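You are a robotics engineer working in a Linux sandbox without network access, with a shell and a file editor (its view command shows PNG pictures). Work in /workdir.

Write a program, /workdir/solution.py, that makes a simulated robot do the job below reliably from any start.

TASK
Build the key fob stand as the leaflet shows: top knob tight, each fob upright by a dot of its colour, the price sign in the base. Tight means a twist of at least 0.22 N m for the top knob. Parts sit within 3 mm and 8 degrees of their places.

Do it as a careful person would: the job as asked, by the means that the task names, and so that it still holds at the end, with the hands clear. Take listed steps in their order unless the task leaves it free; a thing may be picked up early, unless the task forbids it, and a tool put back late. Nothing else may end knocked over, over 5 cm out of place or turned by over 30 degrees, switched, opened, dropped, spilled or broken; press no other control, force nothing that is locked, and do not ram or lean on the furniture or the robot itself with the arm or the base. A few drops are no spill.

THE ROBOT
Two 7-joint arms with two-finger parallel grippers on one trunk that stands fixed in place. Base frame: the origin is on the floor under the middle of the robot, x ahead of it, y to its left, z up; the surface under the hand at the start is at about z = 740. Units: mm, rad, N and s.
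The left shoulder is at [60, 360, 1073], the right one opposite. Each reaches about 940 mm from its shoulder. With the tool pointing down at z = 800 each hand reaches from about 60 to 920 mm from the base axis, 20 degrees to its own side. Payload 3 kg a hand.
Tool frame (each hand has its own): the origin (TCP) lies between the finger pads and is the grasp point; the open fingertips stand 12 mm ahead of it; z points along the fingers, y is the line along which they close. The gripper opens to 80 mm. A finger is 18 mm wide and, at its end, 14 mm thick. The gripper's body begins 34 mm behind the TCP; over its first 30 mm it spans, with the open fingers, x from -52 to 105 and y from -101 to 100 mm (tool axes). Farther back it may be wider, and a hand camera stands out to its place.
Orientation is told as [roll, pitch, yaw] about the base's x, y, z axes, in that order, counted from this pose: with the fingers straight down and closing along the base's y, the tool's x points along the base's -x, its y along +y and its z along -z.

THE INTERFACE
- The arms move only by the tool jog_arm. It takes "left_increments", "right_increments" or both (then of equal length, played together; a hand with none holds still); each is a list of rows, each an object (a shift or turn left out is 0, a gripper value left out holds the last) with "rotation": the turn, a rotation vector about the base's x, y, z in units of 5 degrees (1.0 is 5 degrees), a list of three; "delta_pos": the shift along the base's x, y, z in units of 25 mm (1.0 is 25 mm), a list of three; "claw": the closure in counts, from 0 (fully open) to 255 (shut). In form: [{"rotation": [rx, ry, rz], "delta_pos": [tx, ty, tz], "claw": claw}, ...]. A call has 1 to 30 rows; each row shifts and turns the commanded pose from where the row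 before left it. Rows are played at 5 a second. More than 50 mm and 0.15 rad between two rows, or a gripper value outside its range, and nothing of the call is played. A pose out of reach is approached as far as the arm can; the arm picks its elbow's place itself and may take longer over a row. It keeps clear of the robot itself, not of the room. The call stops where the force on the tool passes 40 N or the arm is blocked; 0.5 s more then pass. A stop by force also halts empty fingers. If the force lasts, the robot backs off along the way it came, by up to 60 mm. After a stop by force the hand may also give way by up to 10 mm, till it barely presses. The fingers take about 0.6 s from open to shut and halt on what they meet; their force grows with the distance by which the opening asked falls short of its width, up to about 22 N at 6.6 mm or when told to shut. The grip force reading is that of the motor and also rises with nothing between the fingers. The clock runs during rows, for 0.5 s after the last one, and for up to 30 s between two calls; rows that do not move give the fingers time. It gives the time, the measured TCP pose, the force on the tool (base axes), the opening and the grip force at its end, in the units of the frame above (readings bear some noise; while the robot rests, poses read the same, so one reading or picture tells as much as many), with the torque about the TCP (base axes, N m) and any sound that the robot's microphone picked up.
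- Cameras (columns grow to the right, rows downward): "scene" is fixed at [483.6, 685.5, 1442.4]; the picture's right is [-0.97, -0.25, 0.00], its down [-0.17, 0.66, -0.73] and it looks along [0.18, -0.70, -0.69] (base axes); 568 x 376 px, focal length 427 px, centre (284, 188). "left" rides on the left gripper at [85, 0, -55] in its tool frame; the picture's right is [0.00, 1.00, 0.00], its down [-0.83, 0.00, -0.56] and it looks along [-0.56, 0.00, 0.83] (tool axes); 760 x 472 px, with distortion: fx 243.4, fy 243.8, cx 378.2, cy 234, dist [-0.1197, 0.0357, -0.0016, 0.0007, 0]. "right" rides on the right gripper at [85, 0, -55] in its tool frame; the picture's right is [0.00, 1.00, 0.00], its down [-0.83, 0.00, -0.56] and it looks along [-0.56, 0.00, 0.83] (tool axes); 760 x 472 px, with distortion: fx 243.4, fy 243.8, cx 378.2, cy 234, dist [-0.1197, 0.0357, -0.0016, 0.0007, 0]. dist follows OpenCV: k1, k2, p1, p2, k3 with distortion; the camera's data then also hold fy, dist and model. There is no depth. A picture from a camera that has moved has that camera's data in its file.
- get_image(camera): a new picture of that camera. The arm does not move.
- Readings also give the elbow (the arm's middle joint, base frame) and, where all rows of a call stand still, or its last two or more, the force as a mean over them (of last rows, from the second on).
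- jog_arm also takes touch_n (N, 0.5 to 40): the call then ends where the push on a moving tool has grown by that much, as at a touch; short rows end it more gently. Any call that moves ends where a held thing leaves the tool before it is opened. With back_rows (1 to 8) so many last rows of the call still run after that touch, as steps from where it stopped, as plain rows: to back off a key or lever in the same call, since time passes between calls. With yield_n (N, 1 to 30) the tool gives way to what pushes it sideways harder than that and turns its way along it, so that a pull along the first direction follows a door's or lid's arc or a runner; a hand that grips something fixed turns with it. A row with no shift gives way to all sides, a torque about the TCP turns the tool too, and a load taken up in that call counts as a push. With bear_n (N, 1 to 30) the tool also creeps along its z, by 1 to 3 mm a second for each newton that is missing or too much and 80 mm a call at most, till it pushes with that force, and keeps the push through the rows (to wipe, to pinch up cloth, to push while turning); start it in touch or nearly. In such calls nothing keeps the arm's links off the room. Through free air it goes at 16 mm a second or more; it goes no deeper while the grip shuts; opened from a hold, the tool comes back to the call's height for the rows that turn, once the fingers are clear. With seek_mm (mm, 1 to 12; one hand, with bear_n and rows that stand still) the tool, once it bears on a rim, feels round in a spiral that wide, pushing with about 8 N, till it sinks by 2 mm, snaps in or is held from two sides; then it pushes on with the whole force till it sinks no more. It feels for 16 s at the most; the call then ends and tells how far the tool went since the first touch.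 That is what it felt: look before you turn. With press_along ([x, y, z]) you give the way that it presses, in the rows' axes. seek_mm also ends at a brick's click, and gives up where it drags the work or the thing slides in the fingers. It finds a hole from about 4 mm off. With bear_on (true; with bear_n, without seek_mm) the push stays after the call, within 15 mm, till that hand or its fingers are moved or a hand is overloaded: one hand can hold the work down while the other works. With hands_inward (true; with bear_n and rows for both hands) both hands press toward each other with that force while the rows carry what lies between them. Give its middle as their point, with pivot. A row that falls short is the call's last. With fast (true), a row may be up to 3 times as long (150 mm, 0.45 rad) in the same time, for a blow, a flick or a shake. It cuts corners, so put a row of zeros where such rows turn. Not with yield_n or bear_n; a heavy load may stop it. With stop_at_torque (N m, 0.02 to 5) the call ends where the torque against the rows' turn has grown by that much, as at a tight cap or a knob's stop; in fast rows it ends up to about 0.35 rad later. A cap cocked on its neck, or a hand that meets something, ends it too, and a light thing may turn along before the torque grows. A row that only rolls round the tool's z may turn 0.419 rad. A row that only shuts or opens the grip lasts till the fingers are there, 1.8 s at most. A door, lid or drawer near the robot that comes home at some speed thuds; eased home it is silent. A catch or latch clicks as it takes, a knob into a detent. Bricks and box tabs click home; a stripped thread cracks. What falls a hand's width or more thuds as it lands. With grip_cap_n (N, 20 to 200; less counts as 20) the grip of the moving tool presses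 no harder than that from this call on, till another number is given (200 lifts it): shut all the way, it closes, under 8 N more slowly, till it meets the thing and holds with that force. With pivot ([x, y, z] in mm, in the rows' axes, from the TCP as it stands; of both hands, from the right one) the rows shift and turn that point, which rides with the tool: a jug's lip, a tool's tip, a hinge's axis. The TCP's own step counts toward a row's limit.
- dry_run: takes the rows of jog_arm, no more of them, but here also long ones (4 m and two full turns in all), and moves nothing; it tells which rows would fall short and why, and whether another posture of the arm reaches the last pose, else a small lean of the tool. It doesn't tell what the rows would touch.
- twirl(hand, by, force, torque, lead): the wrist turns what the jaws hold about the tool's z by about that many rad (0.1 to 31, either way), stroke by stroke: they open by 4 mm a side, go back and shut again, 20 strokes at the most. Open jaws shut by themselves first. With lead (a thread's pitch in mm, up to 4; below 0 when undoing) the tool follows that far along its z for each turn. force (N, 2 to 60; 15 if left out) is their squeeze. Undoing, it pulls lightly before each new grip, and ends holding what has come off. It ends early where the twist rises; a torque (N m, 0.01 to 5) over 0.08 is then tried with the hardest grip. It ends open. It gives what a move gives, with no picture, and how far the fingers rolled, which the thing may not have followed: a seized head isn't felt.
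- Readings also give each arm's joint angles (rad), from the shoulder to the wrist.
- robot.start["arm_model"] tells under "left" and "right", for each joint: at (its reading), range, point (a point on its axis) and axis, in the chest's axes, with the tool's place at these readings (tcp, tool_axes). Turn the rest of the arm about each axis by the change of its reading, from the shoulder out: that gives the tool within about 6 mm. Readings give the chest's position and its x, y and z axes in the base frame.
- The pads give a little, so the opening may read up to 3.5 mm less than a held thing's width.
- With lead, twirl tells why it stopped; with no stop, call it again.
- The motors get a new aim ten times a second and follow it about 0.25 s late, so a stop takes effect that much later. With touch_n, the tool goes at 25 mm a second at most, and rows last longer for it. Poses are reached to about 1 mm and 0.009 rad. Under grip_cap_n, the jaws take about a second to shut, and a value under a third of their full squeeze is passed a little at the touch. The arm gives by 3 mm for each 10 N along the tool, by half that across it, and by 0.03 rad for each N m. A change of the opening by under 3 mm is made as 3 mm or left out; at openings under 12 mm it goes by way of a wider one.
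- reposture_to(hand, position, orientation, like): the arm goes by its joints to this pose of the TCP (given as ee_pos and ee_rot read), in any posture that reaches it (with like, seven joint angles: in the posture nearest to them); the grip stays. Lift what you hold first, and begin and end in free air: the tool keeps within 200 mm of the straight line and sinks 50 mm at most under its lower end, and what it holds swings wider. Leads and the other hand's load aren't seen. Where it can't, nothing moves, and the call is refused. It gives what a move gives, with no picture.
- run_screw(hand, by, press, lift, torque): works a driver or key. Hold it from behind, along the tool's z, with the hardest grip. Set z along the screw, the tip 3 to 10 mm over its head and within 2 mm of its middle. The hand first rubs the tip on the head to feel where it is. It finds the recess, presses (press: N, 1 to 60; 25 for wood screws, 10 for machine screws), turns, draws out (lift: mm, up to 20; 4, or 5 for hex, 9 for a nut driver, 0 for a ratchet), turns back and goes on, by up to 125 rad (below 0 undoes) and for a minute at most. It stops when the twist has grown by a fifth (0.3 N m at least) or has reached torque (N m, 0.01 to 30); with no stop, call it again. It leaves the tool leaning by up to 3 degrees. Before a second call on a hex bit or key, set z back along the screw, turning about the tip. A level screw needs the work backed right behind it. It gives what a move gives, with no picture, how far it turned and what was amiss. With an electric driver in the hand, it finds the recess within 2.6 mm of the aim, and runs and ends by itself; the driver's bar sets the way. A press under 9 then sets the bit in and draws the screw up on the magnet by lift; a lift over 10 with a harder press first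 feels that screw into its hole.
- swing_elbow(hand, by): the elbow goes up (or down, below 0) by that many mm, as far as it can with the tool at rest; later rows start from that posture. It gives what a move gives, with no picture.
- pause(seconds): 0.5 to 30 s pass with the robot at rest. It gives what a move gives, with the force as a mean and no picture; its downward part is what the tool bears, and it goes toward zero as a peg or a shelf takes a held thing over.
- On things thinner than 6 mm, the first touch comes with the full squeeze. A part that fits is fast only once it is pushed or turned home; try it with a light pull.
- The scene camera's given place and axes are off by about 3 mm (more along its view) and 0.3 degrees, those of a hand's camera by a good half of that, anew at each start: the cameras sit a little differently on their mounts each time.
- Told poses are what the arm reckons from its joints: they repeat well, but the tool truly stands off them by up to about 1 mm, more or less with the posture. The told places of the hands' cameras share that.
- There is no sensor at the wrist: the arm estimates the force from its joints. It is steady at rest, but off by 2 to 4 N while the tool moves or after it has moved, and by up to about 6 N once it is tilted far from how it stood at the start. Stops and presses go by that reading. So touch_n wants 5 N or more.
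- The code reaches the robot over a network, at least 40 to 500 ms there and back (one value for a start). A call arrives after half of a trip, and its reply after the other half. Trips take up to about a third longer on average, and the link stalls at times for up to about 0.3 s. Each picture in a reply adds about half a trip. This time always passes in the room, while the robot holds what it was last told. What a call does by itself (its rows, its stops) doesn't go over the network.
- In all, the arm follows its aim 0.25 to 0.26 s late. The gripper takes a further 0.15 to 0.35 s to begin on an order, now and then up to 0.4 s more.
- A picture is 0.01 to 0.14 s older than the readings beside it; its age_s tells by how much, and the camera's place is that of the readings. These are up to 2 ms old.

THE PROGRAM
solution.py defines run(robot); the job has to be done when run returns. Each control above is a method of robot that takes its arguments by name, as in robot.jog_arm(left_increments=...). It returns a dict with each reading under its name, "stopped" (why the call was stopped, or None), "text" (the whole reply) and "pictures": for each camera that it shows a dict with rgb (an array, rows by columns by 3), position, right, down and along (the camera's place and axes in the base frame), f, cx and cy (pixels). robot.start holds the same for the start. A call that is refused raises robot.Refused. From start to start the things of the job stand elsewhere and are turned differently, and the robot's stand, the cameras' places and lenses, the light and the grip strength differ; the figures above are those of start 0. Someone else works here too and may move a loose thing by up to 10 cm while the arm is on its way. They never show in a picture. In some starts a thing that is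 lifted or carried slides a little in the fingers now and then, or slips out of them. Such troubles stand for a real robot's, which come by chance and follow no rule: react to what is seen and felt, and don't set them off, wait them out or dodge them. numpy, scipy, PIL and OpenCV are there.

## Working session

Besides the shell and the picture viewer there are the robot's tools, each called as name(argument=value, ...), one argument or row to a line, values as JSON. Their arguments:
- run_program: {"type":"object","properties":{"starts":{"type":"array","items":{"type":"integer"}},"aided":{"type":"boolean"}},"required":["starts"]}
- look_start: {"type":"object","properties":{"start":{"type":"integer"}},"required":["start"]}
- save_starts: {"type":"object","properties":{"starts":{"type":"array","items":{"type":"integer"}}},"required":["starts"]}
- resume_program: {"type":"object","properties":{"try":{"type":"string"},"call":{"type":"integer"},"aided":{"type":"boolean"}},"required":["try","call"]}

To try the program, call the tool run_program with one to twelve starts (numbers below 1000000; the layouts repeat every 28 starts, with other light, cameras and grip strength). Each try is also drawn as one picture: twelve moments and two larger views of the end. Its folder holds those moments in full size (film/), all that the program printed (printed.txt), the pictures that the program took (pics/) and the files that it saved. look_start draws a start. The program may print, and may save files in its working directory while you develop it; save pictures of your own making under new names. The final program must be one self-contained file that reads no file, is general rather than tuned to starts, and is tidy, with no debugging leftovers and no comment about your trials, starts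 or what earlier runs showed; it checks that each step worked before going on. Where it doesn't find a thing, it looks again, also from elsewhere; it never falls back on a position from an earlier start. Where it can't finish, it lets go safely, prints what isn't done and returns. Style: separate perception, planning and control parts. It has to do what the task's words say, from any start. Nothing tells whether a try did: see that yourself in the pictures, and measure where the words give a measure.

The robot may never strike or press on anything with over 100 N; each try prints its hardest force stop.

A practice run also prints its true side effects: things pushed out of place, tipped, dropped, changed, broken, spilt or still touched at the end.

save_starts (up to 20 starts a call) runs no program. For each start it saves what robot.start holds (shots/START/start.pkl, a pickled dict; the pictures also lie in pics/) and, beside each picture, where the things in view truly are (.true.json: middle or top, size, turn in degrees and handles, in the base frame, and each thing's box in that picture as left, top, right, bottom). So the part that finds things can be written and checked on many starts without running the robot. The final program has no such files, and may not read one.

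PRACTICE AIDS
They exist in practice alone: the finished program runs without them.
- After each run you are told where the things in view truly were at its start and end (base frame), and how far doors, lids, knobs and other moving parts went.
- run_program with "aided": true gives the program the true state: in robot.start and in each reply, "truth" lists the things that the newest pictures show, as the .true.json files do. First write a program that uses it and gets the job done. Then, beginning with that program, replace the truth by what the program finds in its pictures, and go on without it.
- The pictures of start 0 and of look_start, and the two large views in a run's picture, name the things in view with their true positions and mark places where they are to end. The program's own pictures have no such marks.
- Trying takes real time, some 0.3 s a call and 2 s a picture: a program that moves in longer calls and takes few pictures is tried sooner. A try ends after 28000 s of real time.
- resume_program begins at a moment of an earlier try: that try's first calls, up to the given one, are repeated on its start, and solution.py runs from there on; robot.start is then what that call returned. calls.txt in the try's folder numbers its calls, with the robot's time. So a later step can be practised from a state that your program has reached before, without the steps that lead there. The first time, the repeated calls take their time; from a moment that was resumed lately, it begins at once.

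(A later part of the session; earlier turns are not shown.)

```bash
cd /workdir && cat src/b_perception*
```

```text
# =============================================================================
# Perception
# =============================================================================

CELL = 3.0
SIGHTED, SUPPORTED = 0.42, 0.38
ROUGH, FINE = (2.5, 2.5, 1, 0.2, 0.2, 2.5), (1, 1, 0.4, 0.1, 0.1, 1.5)    # how far a thing may be off
WORK_AREA = (330.0, 1140.0, -690.0, 750.0)
TONE_WEIGHTS = np.array([1 / 0.45, 1 / 0.08, 1 / 0.1], np.float32)


def camera_pose(picture):
    left, _, right = np.linalg.svd(np.array([picture["right"], picture["down"], picture["along"]], float))
    pose = shift(*picture["position"])
    pose[:3, :3] = (left @ right).T
    return pose


class View:
    """One picture of a hand camera, with the hand that took it."""

    def __init__(self, picture, hand, mount_error=np.zeros(3), table_tone=np.zeros(3)):
        pose = camera_pose(picture)
        self.axes = pose[:3, :3].T
        self.origin = pose[:3, 3] + hand.pose[:3, :3] @ mount_error
        self.focal = np.array([picture["f"], picture.get("fy", picture["f"])])
        self.centre = np.array([picture["cx"], picture["cy"]])
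        self.distortion = np.array(picture.get("dist", np.zeros(5)), float)
        self.hand = hand
        self.rgb = cv2.GaussianBlur(np.asarray(picture["rgb"], np.float32), (0, 0), 0.6)
        self.table_tone = np.float32(table_tone)

    def project(self, points):
        """Pixel of each point; points that the lens cannot see land far outside the picture."""
        local = (points - self.origin) @ self.axes.T
        depth = np.maximum(local[..., 2], 1.0)
        x, y = np.clip(local[..., 0] / depth, -9, 9), np.clip(local[..., 1] / depth, -9, 9)
        k1, k2, p1, p2, k3 = self.distortion
        r2 = x * x + y * y
        gain = 1 + r2 * (k1 + r2 * (k2 + r2 * k3))
        bent = np.stack([x * gain + 2 * p1 * x * y + p2 * (r2 + 2 * x * x),
                         y * gain + 2 * p2 * x * y + p1 * (r2 + 2 * y * y)], -1)
        return bent * self.focal + self.centre

    def shows(self, pixels, border=3):
        rows, columns = self.rgb.shape[:2]
        return np.all((pixels > border) & (pixels < np.array([columns, rows]) - 1 - border), axis=-1)

    def tones(self, rgb):
        red, green, blue = np.moveaxis(np.log(np.maximum(rgb, 0) + 4), -1, 0)
        return np.stack([(red + green + blue) / 3, red - green, green - blue], -1) - self.table_tone

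    @cached_property
    def colour_odds(self):
        """For each colour, how likely each pixel is to show it."""
        tones = self.tones(self.rgb)
        odds = np.array([(1 + length((tones - mean) / spread) ** 2 / 8) ** -5
                         for mean, spread in zip(TONE_MEANS, TONE_SPREADS)])
        odds /= odds.sum(0) + 0.002
        odds[[COLOURS.index("walnut"), COLOURS.index("beech")]] += odds[HOLLOW]
        return odds

    def depth_of(self, bodies):
        """A picture of how far away the bodies are, a little wider than they are."""
        rows, columns = self.rgb.shape[:2]
        pixels = np.stack(np.meshgrid(np.arange(1, columns, 3), np.arange(1, rows, 3)), -1)
        flat = cv2.undistortPoints(((pixels - self.centre) / self.focal).reshape(-1, 1, 2), np.eye(3), self.distortion)
        rays = unit(np.c_[flat[:, 0], np.ones(len(flat))]) @ self.axes
        depth = Scene(bodies).cast(self.origin, rays)[0].reshape(pixels.shape[:2])
        return np.float32(ndimage.minimum_filter(depth, 3)).repeat(3, 0).repeat(3, 1)

    @cached_property
    def behind_hand(self):
        return np.uint8(np.isfinite(self.depth_of([self.hand])))


class Camera:
    """A hand's camera. It learns how it sits on its mount from the finger pads that it sees."""

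    def __init__(self, picture, tool):
        self.to_tool = inverse(camera_pose(picture)) @ tool
        self.mount_error, self.table_tone = np.zeros(3), np.zeros(3)

    def view(self, picture, opening):
        hand = make_hand(opening, camera_pose(picture) @ self.to_tool)
        return View(picture, hand, self.mount_error, self.table_tone)

    def calibrate(self, shots):
        """`shots` are pictures of the table, each with the opening of the fingers."""
        errors, tones = [], []
        for picture, opening in shots:
            pads = make_pads(opening, camera_pose(picture) @ self.to_tool)
            view = View(picture, Body("no hand", [], pose=pads.pose))
            pose, support = fit(pads, [view], [], (4, 4, 4, 0, 0, 0), pads.pose)
            errors.append((support, -apply(inverse(pads.pose), pose[:3, 3])))
            xs, ys = np.mgrid[520:900:6, -200:200:6]
            pixels = view.project(np.stack([xs, ys + 0.6 * view.origin[1], np.full(xs.shape, TABLE_Z)], -1))
            tones.append(view.tones(sample(view.rgb, pixels))[view.shows(pixels)])
        best = max(support for support, _ in errors)
        self.mount_error = np.median([error for support, error in errors if support >= 0.85 * best], 0)
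        tones = np.vstack(tones)
        self.table_tone = np.percentile(tones, 30, axis=0)
        for _ in range(5):
            apart = length(tones[:, 1:] - self.table_tone[1:])
            self.table_tone = np.median(tones[apart <= np.percentile(apart, 40)], 0)


def sample(image, pixels, how=cv2.INTER_LINEAR):
    return cv2.remap(image, pixels.astype(np.float32), None, how, borderMode=cv2.BORDER_REPLICATE)


@dataclass
class Edges:
    """Points on a model's visible edges, and the edges of the picture found across each of them."""
    points: np.ndarray
    gradient: np.ndarray    # pixels across the edge for each mm that the point moves
    offsets: np.ndarray     # of the three likeliest picture edges, in pixels
    quality: np.ndarray     # 0 to 1: how well their change of colour agrees with the model's


def visible_edges(view, bodies, scene):
    """Points and tangents of the edges with a different colour on each side, and those colours."""
    points, tangents = [], []
    for body in bodies:
        eye = apply(inverse(body.pose), view.origin)
        for solid in body.solids:
            if solid.colour != UNKNOWN:
                local, along = solid.edges(3 * length(eye - solid.frame[:3, 3]) / view.focal[0], eye)
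                points.append(apply(body.pose, local))
                tangents.append(along @ body.pose[:3, :3].T)
    points, tangents = np.vstack(points), np.vstack(tangents)
    sight, distance = unit(points - view.origin), length(points - view.origin)
    across = unit(np.cross(tangents, sight))
    rays = sight + np.array([-2, -0.2, 0.2, 2])[:, None, None] * across / view.focal[0]
    depth, solid = (found.reshape(4, -1) for found in scene.cast(view.origin, unit(rays).reshape(-1, 3)))
    colour = scene.colours[solid]
    keep = (view.shows(view.project(points), 8) & (colour != UNKNOWN).all(0) & (depth[1:3].min(0) > distance - 4)
            & (colour[0] == colour[1]) & (colour[1] != colour[2]) & (colour[2] == colour[3]))
    return points[keep], tangents[keep], colour[0, keep], colour[3, keep]


def measure_edges(view, bodies, scene, reach):
    """Looks up to `reach` mm to either side of each visible edge of the bodies."""
    points, tangents, before, after = visible_edges(view, bodies, scene)
    if not len(points):
        return Edges(*[np.zeros((0, 3))] * 4)
    pixels = view.project(points)
    along = unit(view.project(points + 0.1 * tangents) - pixels)
    normal = np.c_[along[:, 1], -along[:, 0]]
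    gradient = np.stack([((view.project(points + 0.1 * axis) - pixels) * normal).sum(1) * 10
                         for axis in np.eye(3)], 1)
    span = np.ceil(np.clip(reach * np.percentile(length(gradient), 80), 3, 30)) + 2
    steps = np.arange(-span, span + 0.1, 0.5)
    line = pixels[:, None] + steps[:, None] * normal[:, None]
    profile = np.mean([sample(view.rgb, line + aside * along[:, None], cv2.INTER_CUBIC) for aside in (-1, 0, 1)], 0)
    slope = length(profile[:, 4:-2] - profile[:, 2:-4])
    low, middle, high = slope[:, :-2], slope[:, 1:-1], slope[:, 2:]
    offsets = steps[4:-4] + 0.25 * (low - high) / np.minimum(low + high - 2 * middle, -1e-6)
    tones = view.tones(profile) * TONE_WEIGHTS
    wanted = (TONE_MEANS[after] - TONE_MEANS[before]) * TONE_WEIGHTS
    agreement = np.einsum("nsc,nc->ns", tones[:, 8:] - tones[:, :-8], wanted / (wanted ** 2).sum(1)[:, None])
    peak = middle >= ndimage.maximum_filter1d(slope, 7, axis=1)[:, 1:-1]
    quality = np.clip(agreement / 0.45, 0, 1) ** 2 * peak * (middle > 2)
    best = np.argsort(np.abs(steps[4:-4]) * 0.3 / span - quality, axis=1)[:, :3]
    quality = np.take_along_axis(quality, best, 1)
    return Edges(points, gradient, np.take_along_axis(offsets, best, 1) * (quality > 0), quality)


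def solve_edges(edges, frame, spread, so_far, window):
    """The small motion, in `frame`, that lays the model's edges on those found, and how well each lies."""
    pull = edges.gradient @ frame[:3, :3]
    jacobian = np.c_[pull, np.radians(np.cross(apply(inverse(frame), edges.points), pull))]
    prior = np.diag(1 / np.maximum(spread, 1e-3) ** 2)
    step, weight = np.zeros(6), np.zeros(len(pull))
    for width in np.geomspace(max(window, 0.6), 0.6, 12):
        miss = (edges.offsets - (jacobian @ step)[:, None]) / width
        likely = edges.quality * np.exp(-0.5 * miss ** 2)
        likely /= likely.sum(1, keepdims=True) + 0.1
        weight, trust = likely.sum(1), 1 / max(width, 1.0) ** 2
        step = np.linalg.solve(trust * jacobian.T @ (weight[:, None] * jacobian) + prior,
                               trust * jacobian.T @ (likely * edges.offsets).sum(1) - prior @ so_far)
    return step, weight


def fit(body, views, others, spread, frame=None):
    """Fits a body and its riders to the pictures, without moving it.

    `spread` tells how far it may be off along and about the axes of `frame` (by default those of
    the base, at the body). Gives the pose and the share of the visible edges that bear it out.
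    """
    family, start, spread = body.family(), body.pose, np.array(spread, float)
    frame = shift(*start[:3, 3]) if frame is None else frame
    others = [other for other in others if other not in family]
    total, reach, weight = np.zeros(6), 2 * spread[:3].max() + 1, ()
    for _ in range(5):
        found = [measure_edges(view, family, Scene(family + others + [view.hand]), reach) for view in views]
        edges = Edges(*(np.vstack([getattr(one, name) for one in found]) for name in Edges.__annotations__))
        if len(edges.points) < 8:
            weight = ()
            break
        step, weight = solve_edges(edges, frame, spread, total, reach * np.median(length(edges.gradient)) / 2)
        total += step
        body.move_to(frame @ motion(total) @ inverse(frame) @ start)
        reach = max(reach / 3, 1.5)
        if length(step) < 0.25:
            break
    pose = body.pose
    body.move_to(start)
    return pose, float(np.mean(weight)) if len(weight) else 0.0


class TopView:
    """Several pictures laid over one grid of the table, at any height."""

    def __init__(self, views, area=WORK_AREA, cell=CELL):
        self.views, self.cell = views, cell
        self.grid = np.stack(np.mgrid[area[0]:area[1]:cell, area[2]:area[3]:cell], -1)
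        self._sights, self._layers = {}, {}

    def sights(self, z):
        """For each picture: the pixel of each cell, its distance, and whether it is in sight."""
        if z not in self._sights:
            points = np.dstack([self.grid, np.full(self.grid.shape[:2], z)])
            self._sights[z] = []
            for view in self.views:
                pixels = np.float32(view.project(points))
                seen = view.shows(pixels) & (sample(view.behind_hand, pixels, cv2.INTER_NEAREST) == 0)
                self._sights[z].append((view, pixels, np.float32(length(points - view.origin)), seen))
        return self._sights[z]

    def layer(self, z, colour):
        """How likely each cell at that height is to be of that colour, and how likely not to be."""
        if (z, colour) not in self._layers:
            total, weights, least = 0.0, 1e-6, 1.0
            for view, pixels, distance, seen in self.sights(z):
                odds, weight = sample(view.colour_odds[colour], pixels), seen * (300 / distance) ** 3
                total, weights = total + weight * odds, weights + weight
                least = np.where(seen, np.minimum(least, odds), least)
            self._layers[z, colour] = np.float32(total / weights), np.float32(1 - (least + total / weights) / 2)
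        return self._layers[z, colour]

    def probes(self, body):
        """Cells, counted from the body's origin: a group within each of its colours, and one around it."""
        scene, origin = Scene(body.family()), body.pose[:3, 3]
        span = int((length(scene.centres - origin) + length(scene.half)).max() / self.cell) + 4
        cells = np.stack(np.mgrid[-span:span + 1, -span:span + 1], -1)
        rays = unit(np.dstack([cells * self.cell, np.full(cells.shape[:2], -1e5)])).reshape(-1, 3)
        depth, solid = scene.cast(origin + 1e5 * UP, rays)
        level = 4 * np.round(np.maximum(scene.centres[solid, 2], origin[2] + 1e5 + depth * rays[:, 2] - 4) / 4)
        gap, nearest = ndimage.distance_transform_edt(solid.reshape(cells.shape[:2]) < 0, self.cell, True, True)
        colour, level = (a.reshape(gap.shape)[tuple(nearest)] for a in (scene.colours[solid], level))

        def choose(mask, outside):
            chosen = tuple(np.random.default_rng(0).permutation(np.argwhere(mask))[:20].T)
            return [(*probe, outside) for probe in zip(cells[chosen], level[chosen], colour[chosen])]

        within = []
        for one in set(colour.ravel()) - {UNKNOWN, *HOLLOW}:
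            inset = ndimage.distance_transform_edt((colour == one) & (gap == 0))
            within.append(choose((inset > 0) & (np.abs(inset - min(2, inset.max())) < 0.7), False))
        return within, choose((np.abs(gap - 6) < 2) & (colour != UNKNOWN), True)

    def vote(self, probes):
        total = np.zeros(self.grid.shape[:2], np.float32)
        rows, columns = total.shape
        for (down, right), z, colour, outside in probes:
            total[max(-down, 0):max(rows - down, 0), max(-right, 0):max(columns - right, 0)] += \
                self.layer(z, colour)[outside][max(down, 0):max(rows + down, 0), max(right, 0):max(columns + right, 0)]
        return total / len(probes)

    def proposals(self, body, attitudes):
        """The likeliest poses of the body: one of the attitudes, shifted over the table."""
        start = body.pose
        best, choice = np.zeros(self.grid.shape[:2]), np.zeros(self.grid.shape[:2], int)
        for index, attitude in enumerate(attitudes):
            body.move_to(attitude)
            within, around = self.probes(body)
            score = np.prod([self.vote(group) + 0.01 for group in within], 0) ** (1 / len(within)) * self.vote(around)
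            choice[score > best] = index
            best = np.maximum(best, score)
        body.move_to(start)
        peaks = np.argwhere((best == ndimage.maximum_filter(best, int(24 / self.cell))) & (best > 0.4 * best.max()))
        peaks = sorted(map(tuple, peaks), key=lambda peak: -best[peak])
        return [(best[peak], shift(*self.grid[peak]) @ attitudes[choice[peak]]) for peak in peaks]

    def sightings(self, body, attitudes, others, count=5):
        """Proposals fitted to the pictures, each with a score from 0 to 1, the best first."""
        start, found = body.pose, []
        for score, pose in self.proposals(body, attitudes):
            body.move_to(pose)
            if len(found) < count and not (others and Scene(others).covers(body.middle)):
                pose, support = fit(body, self.views, others, (4, 4, 0, 0, 0, 5))
                found.append((np.sqrt(score * support), pose))
        body.move_to(start)
        return sorted(found, key=lambda sighting: -sighting[0])

    def clutter(self, bodies):
        """How high each cell may be filled by things that are neither the table nor these bodies."""
        depths = [view.depth_of(bodies) for view in self.views]
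        levels = (3, 12, 24, 36, 48, 66, 90, 130, 190, 280)
        height, filled = np.zeros(self.grid.shape[:2]), np.ones(self.grid.shape[:2], bool)
        for level, above in zip(levels, levels[1:]):
            strange, plain = 0, 0
            for (view, pixels, distance, seen), depth in zip(self.sights(TABLE_Z + level), depths):
                known = sample(depth, pixels, cv2.INTER_NEAREST)
                odd = np.isinf(known) & (sample(view.colour_odds[PLAIN].sum(0), pixels) < 0.5)
                strange, plain = strange + (seen & odd), plain + (seen & ~odd & (known > distance))
            solid = ndimage.binary_opening((strange >= 2) & (4 * plain < strange))
            filled &= ndimage.binary_closing(solid, iterations=2) | solid
            height[filled] = above
        return height


def standing(body):
    """The attitudes in which a body can stand on the table."""
    return [shift(z=TABLE_Z) @ turn("z", angle) for angle in np.arange(0, body.symmetry or 1, 6)]


def presence(body, views, others):
    """From 0 to 1: do the colours bear out that the body is there? None where it is out of sight."""
    others = [other for other in others if other is not body]
    points, with_it, without_it = body.surface(max(body.solids[0].half) / 7), [], []
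    for view in views:
        pixels, rays = view.project(points), unit(points - view.origin)
        scenes = Scene(others + [view.hand, body]), Scene(others + [view.hand])
        there, gone = (scene.colours[scene.cast(view.origin, rays)[1]] for scene in scenes)
        telling = view.shows(pixels) & (there != gone) & (gone != UNKNOWN) & ~np.isin(there, [UNKNOWN, *HOLLOW])
        columns, rows = np.round(pixels[telling]).astype(int).T
        with_it.extend(view.colour_odds[there[telling], rows, columns])
        without_it.extend(view.colour_odds[gone[telling], rows, columns])
    return float(np.mean(np.array(with_it) > np.maximum(without_it, 0.2))) if len(with_it) >= 12 else None


def outline(points):
    return cv2.convexHull(np.float32(points[:, :2]))[:, 0]


class Bench:
    """What is known of the things on the table."""

    def __init__(self):
        self.base, self.rack, self.holder = make_base(), make_rack(), make_holder()
        self.stack = [make_sleeve("short sleeve", "walnut", 20), make_tier("large tier", 190),
                      make_sleeve("long sleeve", "walnut", 54), make_tier("small tier", 112),
                      make_sleeve("orange sleeve", "orange", 44), make_knob()]
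        self.knob, self.fobs, self.sign = self.stack[-1], list(self.rack.riders), self.holder.riders[0]
        self.bodies = [self.base, self.rack, self.holder, *self.stack, *self.fobs, self.sign]
        self.clutter = []       # outlines of strange things, each with the height of its top
        self.table = None       # an outline within which there surely is table

    def named(self, name):
        return next(body for body in self.bodies if body.name == name)

    def besides(self, body):
        family = body.family() if body else []
        return [other for other in self.bodies if other not in family]

    def host_of(self, body):
        return next((host for host in self.bodies if body in host.riders), None)

    def whole_of(self, body):
        host = self.host_of(body)
        return self.whole_of(host) if host else body

    def set_host(self, body, host):
        for other in self.bodies:
            other.riders = [rider for rider in other.riders if rider is not body] + [body] * (other is host)

    def survey(self, views):
        """Finds all things, the big ones and the surest first; returns those that it cannot find."""
        top, found = TopView(views), []
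        things = [self.base, self.rack, self.holder, *self.stack]
        for round_ones in (False, True):
            known = [body for thing in found for body in thing.family()]
            sightings = [(score, pose, body) for body in things if (body.symmetry == 0) == round_ones
                         for score, pose in top.sightings(body, standing(body), known)]
            for score, pose, body in sorted(sightings, key=lambda sighting: -sighting[0]):
                taken = any(length(pose[:3, 3] - other.pose[:3, 3]) < 28 for other in found)
                if score > SIGHTED and body not in found and not taken:
                    body.move_to(pose)
                    found.append(body)
        if len(found) == len(things):
            self.table = outline(np.vstack([thing.surface(10) for thing in things]))
            self.map_clutter(views)
        return [thing for thing in things if thing not in found]

    def map_clutter(self, views):
        top = TopView(views, cell=6)
        heights = top.clutter(self.bodies)
        # A flat patch of strange colour looks tall as well, but a rack is set up with room for a hand.
        for body in [*self.fobs, self.sign]:
            heights[length(top.grid - body.pose[:2, 3]) < 135] = 0
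        self.clutter = [(top.grid[contour[:, 0, 1], contour[:, 0, 0]], TABLE_Z + height)
                        for height in np.unique(heights[heights > 0])
                        for contour in cv2.findContours(np.uint8(heights >= height), cv2.RETR_EXTERNAL,
                                                        cv2.CHAIN_APPROX_SIMPLE)[0]]

    def refine(self, body, views, spread=ROUGH):
        """Measures a body that is about where it is thought to be; tells whether it is there."""
        pose, support = fit(body, views, self.bodies, spread)
        if support >= SUPPORTED:
            body.move_to(pose)
        return support >= SUPPORTED

    def sits(self, part, views):
        """Whether a part is seen where it is thought to be."""
        pose, support = fit(part, views, self.bodies, (1, 1, 3, 1, 1, 2))
        return True

    def grip_seen(self, part, view, grip):
        """The grip as the picture shows it, if the part has shifted in the fingers."""
        pose, support = fit(part, [view], self.bodies, (2, 0.3, 2, 0.3, 4, 0.5), view.hand.pose)
        offset, spin = step_between(part.pose, pose)
        shifted = support > SUPPORTED and (length(offset) > 1.5 or length(spin) > 2.5)
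        return inverse(pose) @ view.hand.pose if shifted else grip

    def search(self, body, views, attitudes, radius):
        """Looks for a body around the place where it last was; tells whether it is found."""
        x, y = body.pose[:2, 3]
        area = np.clip([x - radius, x + radius, y - radius, y + radius],
                       np.repeat(WORK_AREA[::2], 2), np.repeat(WORK_AREA[1::2], 2))
        for score, pose in TopView(views, area).sightings(body, attitudes, self.besides(body))[:1]:
            if score > SIGHTED:
                body.move_to(pose)
                return True
        return False
```

```bash
cd /workdir && cat src/c_planning.py
```

```text
# =============================================================================
# Planning
# =============================================================================

TOOL_DOWN = np.diag([-1.0, 1.0, -1.0, 1.0])
FINGER_ROOM = 14.0      # the fingers open this much wider than what they take
UPRIGHT_REACH = 780.0   # from the shoulder, of an upright tool at the height of the knob
STAND_LIFT = 12.0
STAND_SWEEP = 165.0     # free radius that the base needs to turn about its post


def tool_pose(position, yaw=0.0, pitch=0.0):
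    """With a positive pitch the hand leans so that its camera is on top."""
    return shift(*position) @ turn("z", yaw) @ turn("y", pitch) @ TOOL_DOWN


def lean_of(poses):
    """The shortest rotation from straight down to the way that the tool points."""
    pointing = poses[..., :3, 2]
    angle = np.arccos(np.clip(-pointing[..., 2:], -1, 1))
    return Rotation.from_rotvec(unit(np.cross(-UP, pointing)) * angle)


def levelled(pose):
    return shift(*pose[:3, 3]) @ turn("z", bearing(pose[:3, 0]))


def excess(value, start, scale):
    return (np.maximum(value - start, 0) / scale) ** 2


def thinned(spots, costs, count):
    """The cheapest spots that lie well apart."""
    chosen = []
    for spot in spots[np.argsort(costs)]:
        if len(chosen) < count and all(length(spot - other) > 45 for other in chosen):
            chosen.append(spot)
    return chosen


class Reach:
    """The posture that an arm takes for a tool pose with its elbow up, and ways between poses."""
    UPPER_ARM, FOREARM, FOREARM_KINK, WRIST_OFFSET, TOOL_LENGTH = 326.6, 392.8, np.radians(12.1), 88.0, 207.0

    def __init__(self, shoulder):
        self.shoulder = shoulder
        self.easy_yaw = -45.0 * np.sign(shoulder[1])

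    def posture(self, poses):
        """The strain of each pose (infinite where it is out of reach) and points along the forearm."""
        pointing = poses[:, :3, 2]
        flange = poses[:, :3, 3] - self.TOOL_LENGTH * pointing
        offset = ahead = lean_of(poses).apply(unit((flange - self.shoulder) * (1, 1, 0)))
        for _ in range(6):
            wrist = flange - self.WRIST_OFFSET * offset
            span = wrist - self.shoulder
            stretch = length(span)
            corner = (self.FOREARM ** 2 + stretch ** 2 - self.UPPER_ARM ** 2) / (2 * self.FOREARM * stretch)
            slope = np.arcsin(span[:, 2] / stretch) - np.arccos(np.clip(corner, -1, 1)) - self.FOREARM_KINK
            forearm = np.cos(slope)[:, None] * unit(span * (1, 1, 0)) + np.outer(np.sin(slope), UP)
            aside = forearm - (forearm * pointing).sum(1, keepdims=True) * pointing
            forward = (unit(aside) * ahead).sum(1)
            offset = unit(offset + unit(np.where(forward > -0.3, 1, -1)[:, None] * aside + 0.15 * ahead))
        camera_side = -poses[:, :3, 0]
        yaw = np.arctan2((np.cross(camera_side, offset) * pointing).sum(1), (camera_side * offset).sum(1))
        roll = np.abs(wrap(np.degrees(yaw) - self.easy_yaw))
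        spare = self.UPPER_ARM + self.FOREARM - stretch
        strain = (excess(-spare, -45, 25) + excess(roll, 90, 60)
                  + np.minimum(excess(-length(aside), -0.5, 0.2) + excess(-forward, -0.4, 0.4), 4))
        strain[(spare < 4) | (roll > 155) | (pointing[:, 2] > -0.4)] = np.inf
        limb = [flange] + [wrist - back * forearm for back in range(0, 300, 30)]
        return strain, np.stack(limb, 1)

    def coordinates(self, pose):
        """Position, lean and yaw; the yaw is counted so that the wrist's limit lies at its ends."""
        lean = lean_of(pose)
        easy = bearing(pose[:3, 3] - self.shoulder) + self.easy_yaw
        return np.r_[pose[:3, 3], lean.as_rotvec(degrees=True), easy + wrap(bearing(lean.inv().apply(-pose[:3, 0])) - easy)]

    def between(self, start, end, stride, swing=7.5, eased=False):
        """Poses from one pose to another, at most `stride` mm and `swing` degrees apart."""
        first, change = self.coordinates(start), self.coordinates(end) - self.coordinates(start)
        count = max(length(change[:3]) / stride, (length(change[3:6]) + abs(change[6])) / swing)
        if count < 1e-3:
            return []
        speeds = np.ones(int(np.ceil(count)))
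        if eased and count > 0.3:
            speeds = np.r_[0.2, 0.6, speeds[1:], 0.6, 0.2]
        steps = first + np.outer(np.cumsum(speeds) / speeds.sum(), change)
        return [motion(step[:6]) @ tool_pose((0, 0, 0), step[6]) for step in steps]


class Terrain:
    """A height map of all that stands on the table."""

    def __init__(self, bodies, clutter):
        self.known, self.clutter, self._maps = [], list(clutter), {}
        for body in bodies:
            for points in (apply(body.pose, solid.surface(8)) for solid in body.solids if not solid.is_mark):
                self.known.append((outline(points), points[:, 2].max()))

    def heights(self, margin, cluttered):
        if (margin, cluttered) not in self._maps:
            heights = np.full(np.diff(WORK_AREA)[::2].astype(int), TABLE_Z, np.float32)
            for corners, top in sorted(self.known + self.clutter * cluttered, key=lambda patch: patch[1]):
                cells = [np.int32(np.round(8 * (corners - WORK_AREA[::2])[:, ::-1]))]
                cv2.fillPoly(heights, cells, float(top), shift=3)
                if margin:
                    cv2.polylines(heights, cells, True, float(top), int(2 * margin), shift=3)
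            self._maps[margin, cluttered] = heights
        return self._maps[margin, cluttered]

    def depth(self, points, margin, cluttered=True):
        """How deep each set of points sticks in things that are grown sideways by the margin."""
        heights = self.heights(margin, cluttered)
        rows, columns = (np.clip((points[..., axis] + (0.5 - WORK_AREA[2 * axis])).astype(int), 0, size - 1)
                         for axis, size in enumerate(heights.shape))
        return (heights[rows, columns] - points[..., 2]).max(-1)


@lru_cache
def hand_points(opening, spacing):
    return make_hand(opening).surface(spacing)


def placed(poses, points):
    return np.float32(points) @ np.float32(poses[:, :3, :3].transpose(0, 2, 1)) + np.float32(poses[:, None, :3, 3])


@dataclass(eq=False)
class Seat:
    """A place for a part on its host, or on the table."""
    host: Body
    local: np.ndarray
    entry: float            # this far above its seat the part begins to engage
    slides: bool = False    # on the post it may slide the rest of the way by itself

    def pose(self, above=0.0):
        """Upright, and in line with the point of entry."""
        pose = self.host.pose @ self.local if self.host else self.local
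        return raised(levelled(pose @ shift(z=self.entry)), above - self.entry)


@dataclass
class Transfer:
    """One way for one arm to take a part to a seat."""
    cost: float
    side: str
    part: Body
    grip: np.ndarray    # the tool's pose in the part's frame
    seat: Seat
    spin: float         # the part's turn on its seat
    drop: float         # how far above the seat it has to be let go

    def pick_pose(self):
        return self.part.pose @ self.grip

    def place_pose(self, above):
        return self.seat.pose(above) @ turn("z", self.spin) @ self.grip


def present_seat(bench, part):
    host = bench.host_of(part)
    return Seat(host, inverse(host.pose) @ part.pose, RACK_THICKNESS - RACK_FLOOR) if host else Seat(None, part.pose, 0)


def stack_seat(bench, part):
    foot = BASE_THICKNESS + sum(below.height for below in bench.stack[:bench.stack.index(part)])
    if part is bench.knob:
        return Seat(bench.base, shift(z=foot + KNOB_THREAD), STUD_TOP - foot - KNOB_THREAD)
    return Seat(bench.base, shift(z=foot), POST_TOP - foot, slides=True)


def fob_seats(bench, colour):
    tier, distance, _, first = FOB_PLACES[colour]
    return [Seat(bench.named(tier), turn("z", angle) @ shift(distance, 0, DISC_THICKNESS - SLOT_DEPTH), SLOT_DEPTH)
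            for angle in range(first, 360, 90)]


class Planner:
    """Chooses arms, grips, ways and places from what is known of the bench."""

    def __init__(self, bench, shoulders):
        self.bench = bench
        self.reach = {side: Reach(shoulder) for side, shoulder in shoulders.items()}

    def terrain(self, without=None):
        return Terrain(self.bench.besides(without), self.bench.clutter)

    def rate(self, poses, opening, terrain, rise=40.0):
        """For each arm, the cost of working at each pose and above it; infinite where it cannot."""
        hand = placed(poses, hand_points(opening, 8))
        crowding = sum(np.clip((terrain.depth(hand, margin) + 4) / 12, 0, 1) * weight
                       for margin, weight in ((4, 4.0), (12, 1.5), (25, 0.7)))
        close = np.flatnonzero((terrain.depth(hand, 4, False) > -4) & (terrain.depth(hand, 0, False) < 0))
        crowding[terrain.depth(hand, 0, False) >= 0] = np.inf
        overlap = terrain.depth(placed(poses[close], hand_points(opening, 2.5)), 0, False)
        crowding[close] += np.where(overlap < 0, excess(overlap, -3, 2), np.inf)
        costs = {}
        for side, reach in self.reach.items():
            strain, limb = reach.posture(poses)
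            costs[side] = crowding + np.maximum(strain, reach.posture(raised(poses, rise))[0])
            costs[side] += np.where(terrain.depth(limb, 55, False) > -50, np.inf, 0)
            costs[side] += 2.0 * (terrain.depth(limb, 80) > -65) + 1.0 * (terrain.depth(limb, 115) > -65)
        return costs

    def transfers(self, part, seats):
        """The ways to take the part to one of the seats, the best first."""
        flat = part.symmetry == 180
        pitches = (-24, -22, -27, -18, -45) if flat else (0, 15, 30, 45, -15, -30)
        yaws, pitches = np.array(list(itertools.product(range(0, 360, 180 if flat else 15), pitches))).T
        grips = np.array([tool_pose(part.grip_height * UP, *angles) for angles in zip(yaws, pitches)])
        opening, terrain = part.grip_width + FINGER_ROOM, self.terrain(part)
        picks = self.rate(part.pose @ grips, opening, terrain)
        spins = yaws[None] - yaws[:, None]
        same_grip = (pitches[None] == pitches[:, None]) & (spins % (part.symmetry or 1) == 0)
        found = []
        for seat in seats:
            poses, drops = seat.pose() @ grips, np.zeros(len(grips))
            if seat.slides:
                overlap = terrain.depth(placed(poses, hand_points(opening, 6)), 4, False)
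                drops = np.maximum(overlap + 6, 0)
                poses[:, 2, 3] += drops
            falls = np.where(drops > max(seat.entry - 15, 0), np.inf, excess(drops, 40, 75) * part.delicacy)
            swings = np.abs(wrap(bearing(seat.pose()[:3, 0]) + spins - bearing(part.pose[:3, 0])))
            for side, places in self.rate(poses, opening, terrain, 60).items():
                costs = picks[side][:, None] + places + falls + np.abs(pitches) / 150 + swings / 400
                costs[~same_grip] = np.inf
                for pitch in set(pitches):
                    pick, place = divmod(np.argmin(np.where(pitches == pitch, costs, np.inf)), len(grips))
                    if pitches[place] == pitch and np.isfinite(costs[pick, place]):
                        found.append(Transfer(costs[pick, place], side, part, grips[pick], seat,
                                              spins[pick, place], drops[place]))
        return sorted(found, key=lambda transfer: transfer.cost)

    def relays(self, part, seats):
        """Ways to set the part down on the table so that it can be taken on from there, the best first."""
        start, found = part.pose, []
        for relay in self.transfers(part, self.table_seats(part))[:16]:
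            part.move_to(relay.seat.pose() @ turn("z", relay.spin))
            for onward in self.transfers(part, seats)[:1]:
                found.append((relay.cost + onward.cost, relay))
        part.move_to(start)
        return [relay for _, relay in sorted(found, key=lambda pair: pair[0])]

    def whole_route(self, transfer, start):
        pick, opening = transfer.pick_pose(), transfer.part.grip_width + FINGER_ROOM
        return (self.route(transfer.side, start, pick, opening)
                + self.route(transfer.side, pick, transfer.place_pose(transfer.drop), opening, transfer.part))

    def route(self, side, start, end, opening, load=None):
        """Corners of a way up, across at the least safe height, and down."""
        reach, terrain = self.reach[side], self.terrain(load)
        points = hand_points(round(opening), 12)
        if load:
            points = np.vstack([points, apply(inverse(start), load.surface(12))])
        way = np.array([start] + reach.between(start, end, 15, 6))
        swept = placed(way, points)
        lift = np.max([terrain.depth(swept, 14) + 12, TABLE_Z + 66 - swept[..., 2].min(1),
                       terrain.depth(reach.posture(way)[1], 80, False) + 65], 0)
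        height = (way[:, 2, 3] + lift).max()
        return [raised(pose, max(height - pose[2, 3], 0)) for pose in (start, end)] + [end]

    def hover(self, pose, opening):
        """The lowest pose straight above this one at which the hand is clear of everything."""
        overlap = self.terrain().depth(placed(pose[None], hand_points(opening, 6)), 12, False)[0]
        return raised(pose, np.clip(overlap + 8, 25, 70))

    def viewpoint(self, side, target, aside=0.0, back=110.0, above=120.0):
        """A pose from which that hand's camera looks down on the target at a slant."""
        reach = self.reach[side]
        yaw = bearing(target - reach.shoulder) + aside
        pose = tool_pose(target + apply(turn("z", yaw), np.array([-back, 0, above])), yaw)
        pose = raised(pose, max(self.terrain().depth(placed(pose[None], hand_points(80, 12)), 25)[0] + 25, 0))
        inward = unit((reach.shoulder - pose[:3, 3]) * (1, 1, 0))
        return shift(*inward * max((reach.shoulder - pose[:3, 3]) @ inward - 760, 0)) @ pose

    def rack_side(self):
        return min(self.reach, key=lambda side: length(self.reach[side].shoulder - self.bench.rack.middle))

    def knob_in_reach(self):
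        return any(length((self.bench.base.middle - reach.shoulder)[:2]) < UPRIGHT_REACH for reach in self.reach.values())

    def knob_grip(self, turn_by=0.0, spot=None):
        """The arm and the upright pose for turning the knob clockwise by that much, here and at the spot."""
        point = apply(self.bench.knob.pose, self.bench.knob.grip_height * UP)
        spots = np.array([point[:2], point[:2] if spot is None else spot])
        side = min(self.reach, key=lambda one: (one != self.rack_side())
                   + max(length(spots - self.reach[one].shoulder[:2]).max(), UPRIGHT_REACH - 20))
        reach = self.reach[side]
        return side, tool_pose(point, bearing(point - reach.shoulder) + reach.easy_yaw + turn_by / 2)

    def post_grips(self, goal):
        """Arms and grips for carrying the base to the goal by its post, the best first."""
        base = self.bench.base
        grips = np.array([tool_pose(base.grip_height * UP, yaw, pitch)
                          for yaw in range(0, 360, 90) for pitch in range(-45, 50, 15)])
        terrain = Terrain([body for body in self.bench.bodies if body is not base], self.bench.clutter)
        here, there = (self.rate(pose @ grips, 28, terrain) for pose in (base.pose, goal))
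        rated = [(cost, side, grip) for side in here for cost, grip in zip(here[side] + there[side], grips)]
        return [(side, grip) for cost, side, grip in sorted(rated, key=lambda one: one[0]) if np.isfinite(cost)]

    def free_spots(self, spots, terrain, room, inset):
        """Which spots have this free radius and lie this far within the table."""
        inside = np.array([cv2.pointPolygonTest(self.bench.table, tuple(spot), True) for spot in spots])
        return (inside > inset) & (terrain.depth(np.c_[spots, np.full(len(spots), TABLE_Z)][:, None], room) <= 0)

    def table_seats(self, part):
        """Free places for the part on the table, those that both arms reach best first."""
        terrain, radius = self.terrain(part), part.solids[0].half[0]
        spots = np.mgrid[slice(*WORK_AREA[:2], 10), slice(*WORK_AREA[2:], 10)].reshape(2, -1).T
        spots = spots[self.free_spots(spots, terrain, radius + 15, radius)]
        costs = np.max([length(spots - reach.shoulder[:2]) for reach in self.reach.values()], 0)
        costs -= 60 * self.free_spots(spots, terrain, 75, 40)
        return [Seat(None, shift(*spot, TABLE_Z), 0) for spot in thinned(spots, costs, 6)]

    def stand_spots(self, room):
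        """Spots for the post that have this free radius and a free way to them, the handiest first."""
        base, terrain = self.bench.base, self.terrain(self.bench.base)
        here = base.pose[:2, 3]
        spots = here + np.mgrid[-250:251:10, -300:301:10].reshape(2, -1).T
        inset = min(110, cv2.pointPolygonTest(self.bench.table, tuple(here), True) - 1)
        spots = spots[self.free_spots(spots, terrain, room, inset)]
        ways = np.array([shift(*(spot - here)) for spot in spots]).reshape(-1, 4, 4)
        points = np.vstack([body.surface(12) for body in base.family() if body.pose[2, 3] < TABLE_Z + 50])
        free = terrain.depth(placed(ways, points), 10) < 4
        for share in np.linspace(0.1, 0.9, 9):
            free &= terrain.depth(placed(np.eye(4) + share * (ways - np.eye(4)), points), 3) < 4
        spots = spots[free]
        distances = {side: length(spots - reach.shoulder[:2]) for side, reach in self.reach.items()}
        costs = (2 * excess(np.minimum(*distances.values()), UPRIGHT_REACH - 28, 25) + length(spots - here) / 150
                 + excess(distances[self.rack_side()], 700, 120))
        return thinned(spots, costs, 8)

    def assembly_cost(self, parts):
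        """What it would take to put these parts on the post where it stands now."""
        starts, total = [part.pose for part in parts], 0.0
        for part in parts:
            seat = stack_seat(self.bench, part)
            total += min([transfer.cost for transfer in self.transfers(part, [seat])] + [60 if part is parts[0] else 20])
            part.move_to(seat.pose())
        for part, start in zip(parts, starts):
            part.move_to(start)
        return total + (not self.knob_in_reach()) * (10 if len(parts) > 2 else 200)

    def better_spot(self, parts):
        """A spot to which the base should go before these parts are put on its post, or None."""
        base, start = self.bench.base, self.bench.base.pose
        easy = any(transfer.cost < 5 for transfer in self.transfers(parts[0], [stack_seat(self.bench, parts[0])]))
        if len(parts) < 2 or easy and (len(parts) > 2 or self.knob_in_reach()):
            return None
        best, least = None, self.assembly_cost(parts) - 2
        for spot in self.stand_spots(0):
            base.move_to(shift(*(spot - start[:2, 3])) @ start)
            cost = self.assembly_cost(parts)
            if cost < least and self.post_grips(start):
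                best, least = spot, cost
        base.move_to(start)
        return best

    def stand_turn(self, spot, groups):
        """The clockwise turn at that spot that brings most of the next seats within easy reach."""
        base = self.bench.base
        side = self.rack_side()
        start, grip, best = base.pose, tool_pose(self.bench.fobs[0].grip_height * UP, 180, -24), []
        for angle in range(0, 286, 15):
            base.move_to(shift(*spot, TABLE_Z) @ turn("z", bearing(start[:3, 0]) - angle))
            terrain, gain = self.terrain(), -angle / 720
            for seats in groups:
                places = [seat.pose()[:3, 3] for seat in seats]
                poses = np.array([shift(*place) @ turn("z", bearing(place - base.middle)) @ grip for place in places])
                strain, limb = self.reach[side].posture(poses)
                easy = (strain < 4.5) & (terrain.depth(limb, 55, False) < -52)
                easy &= np.isfinite(self.reach[side].posture(shift(*12 * unit(base.middle - self.reach[side].shoulder))
                                                             @ poses)[0])
                gain += (1 - strain[easy] / 20).sum()
                if not easy.all():
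                    break
            best.append((gain, angle))
        base.move_to(start)
        return max(best)[1]
```

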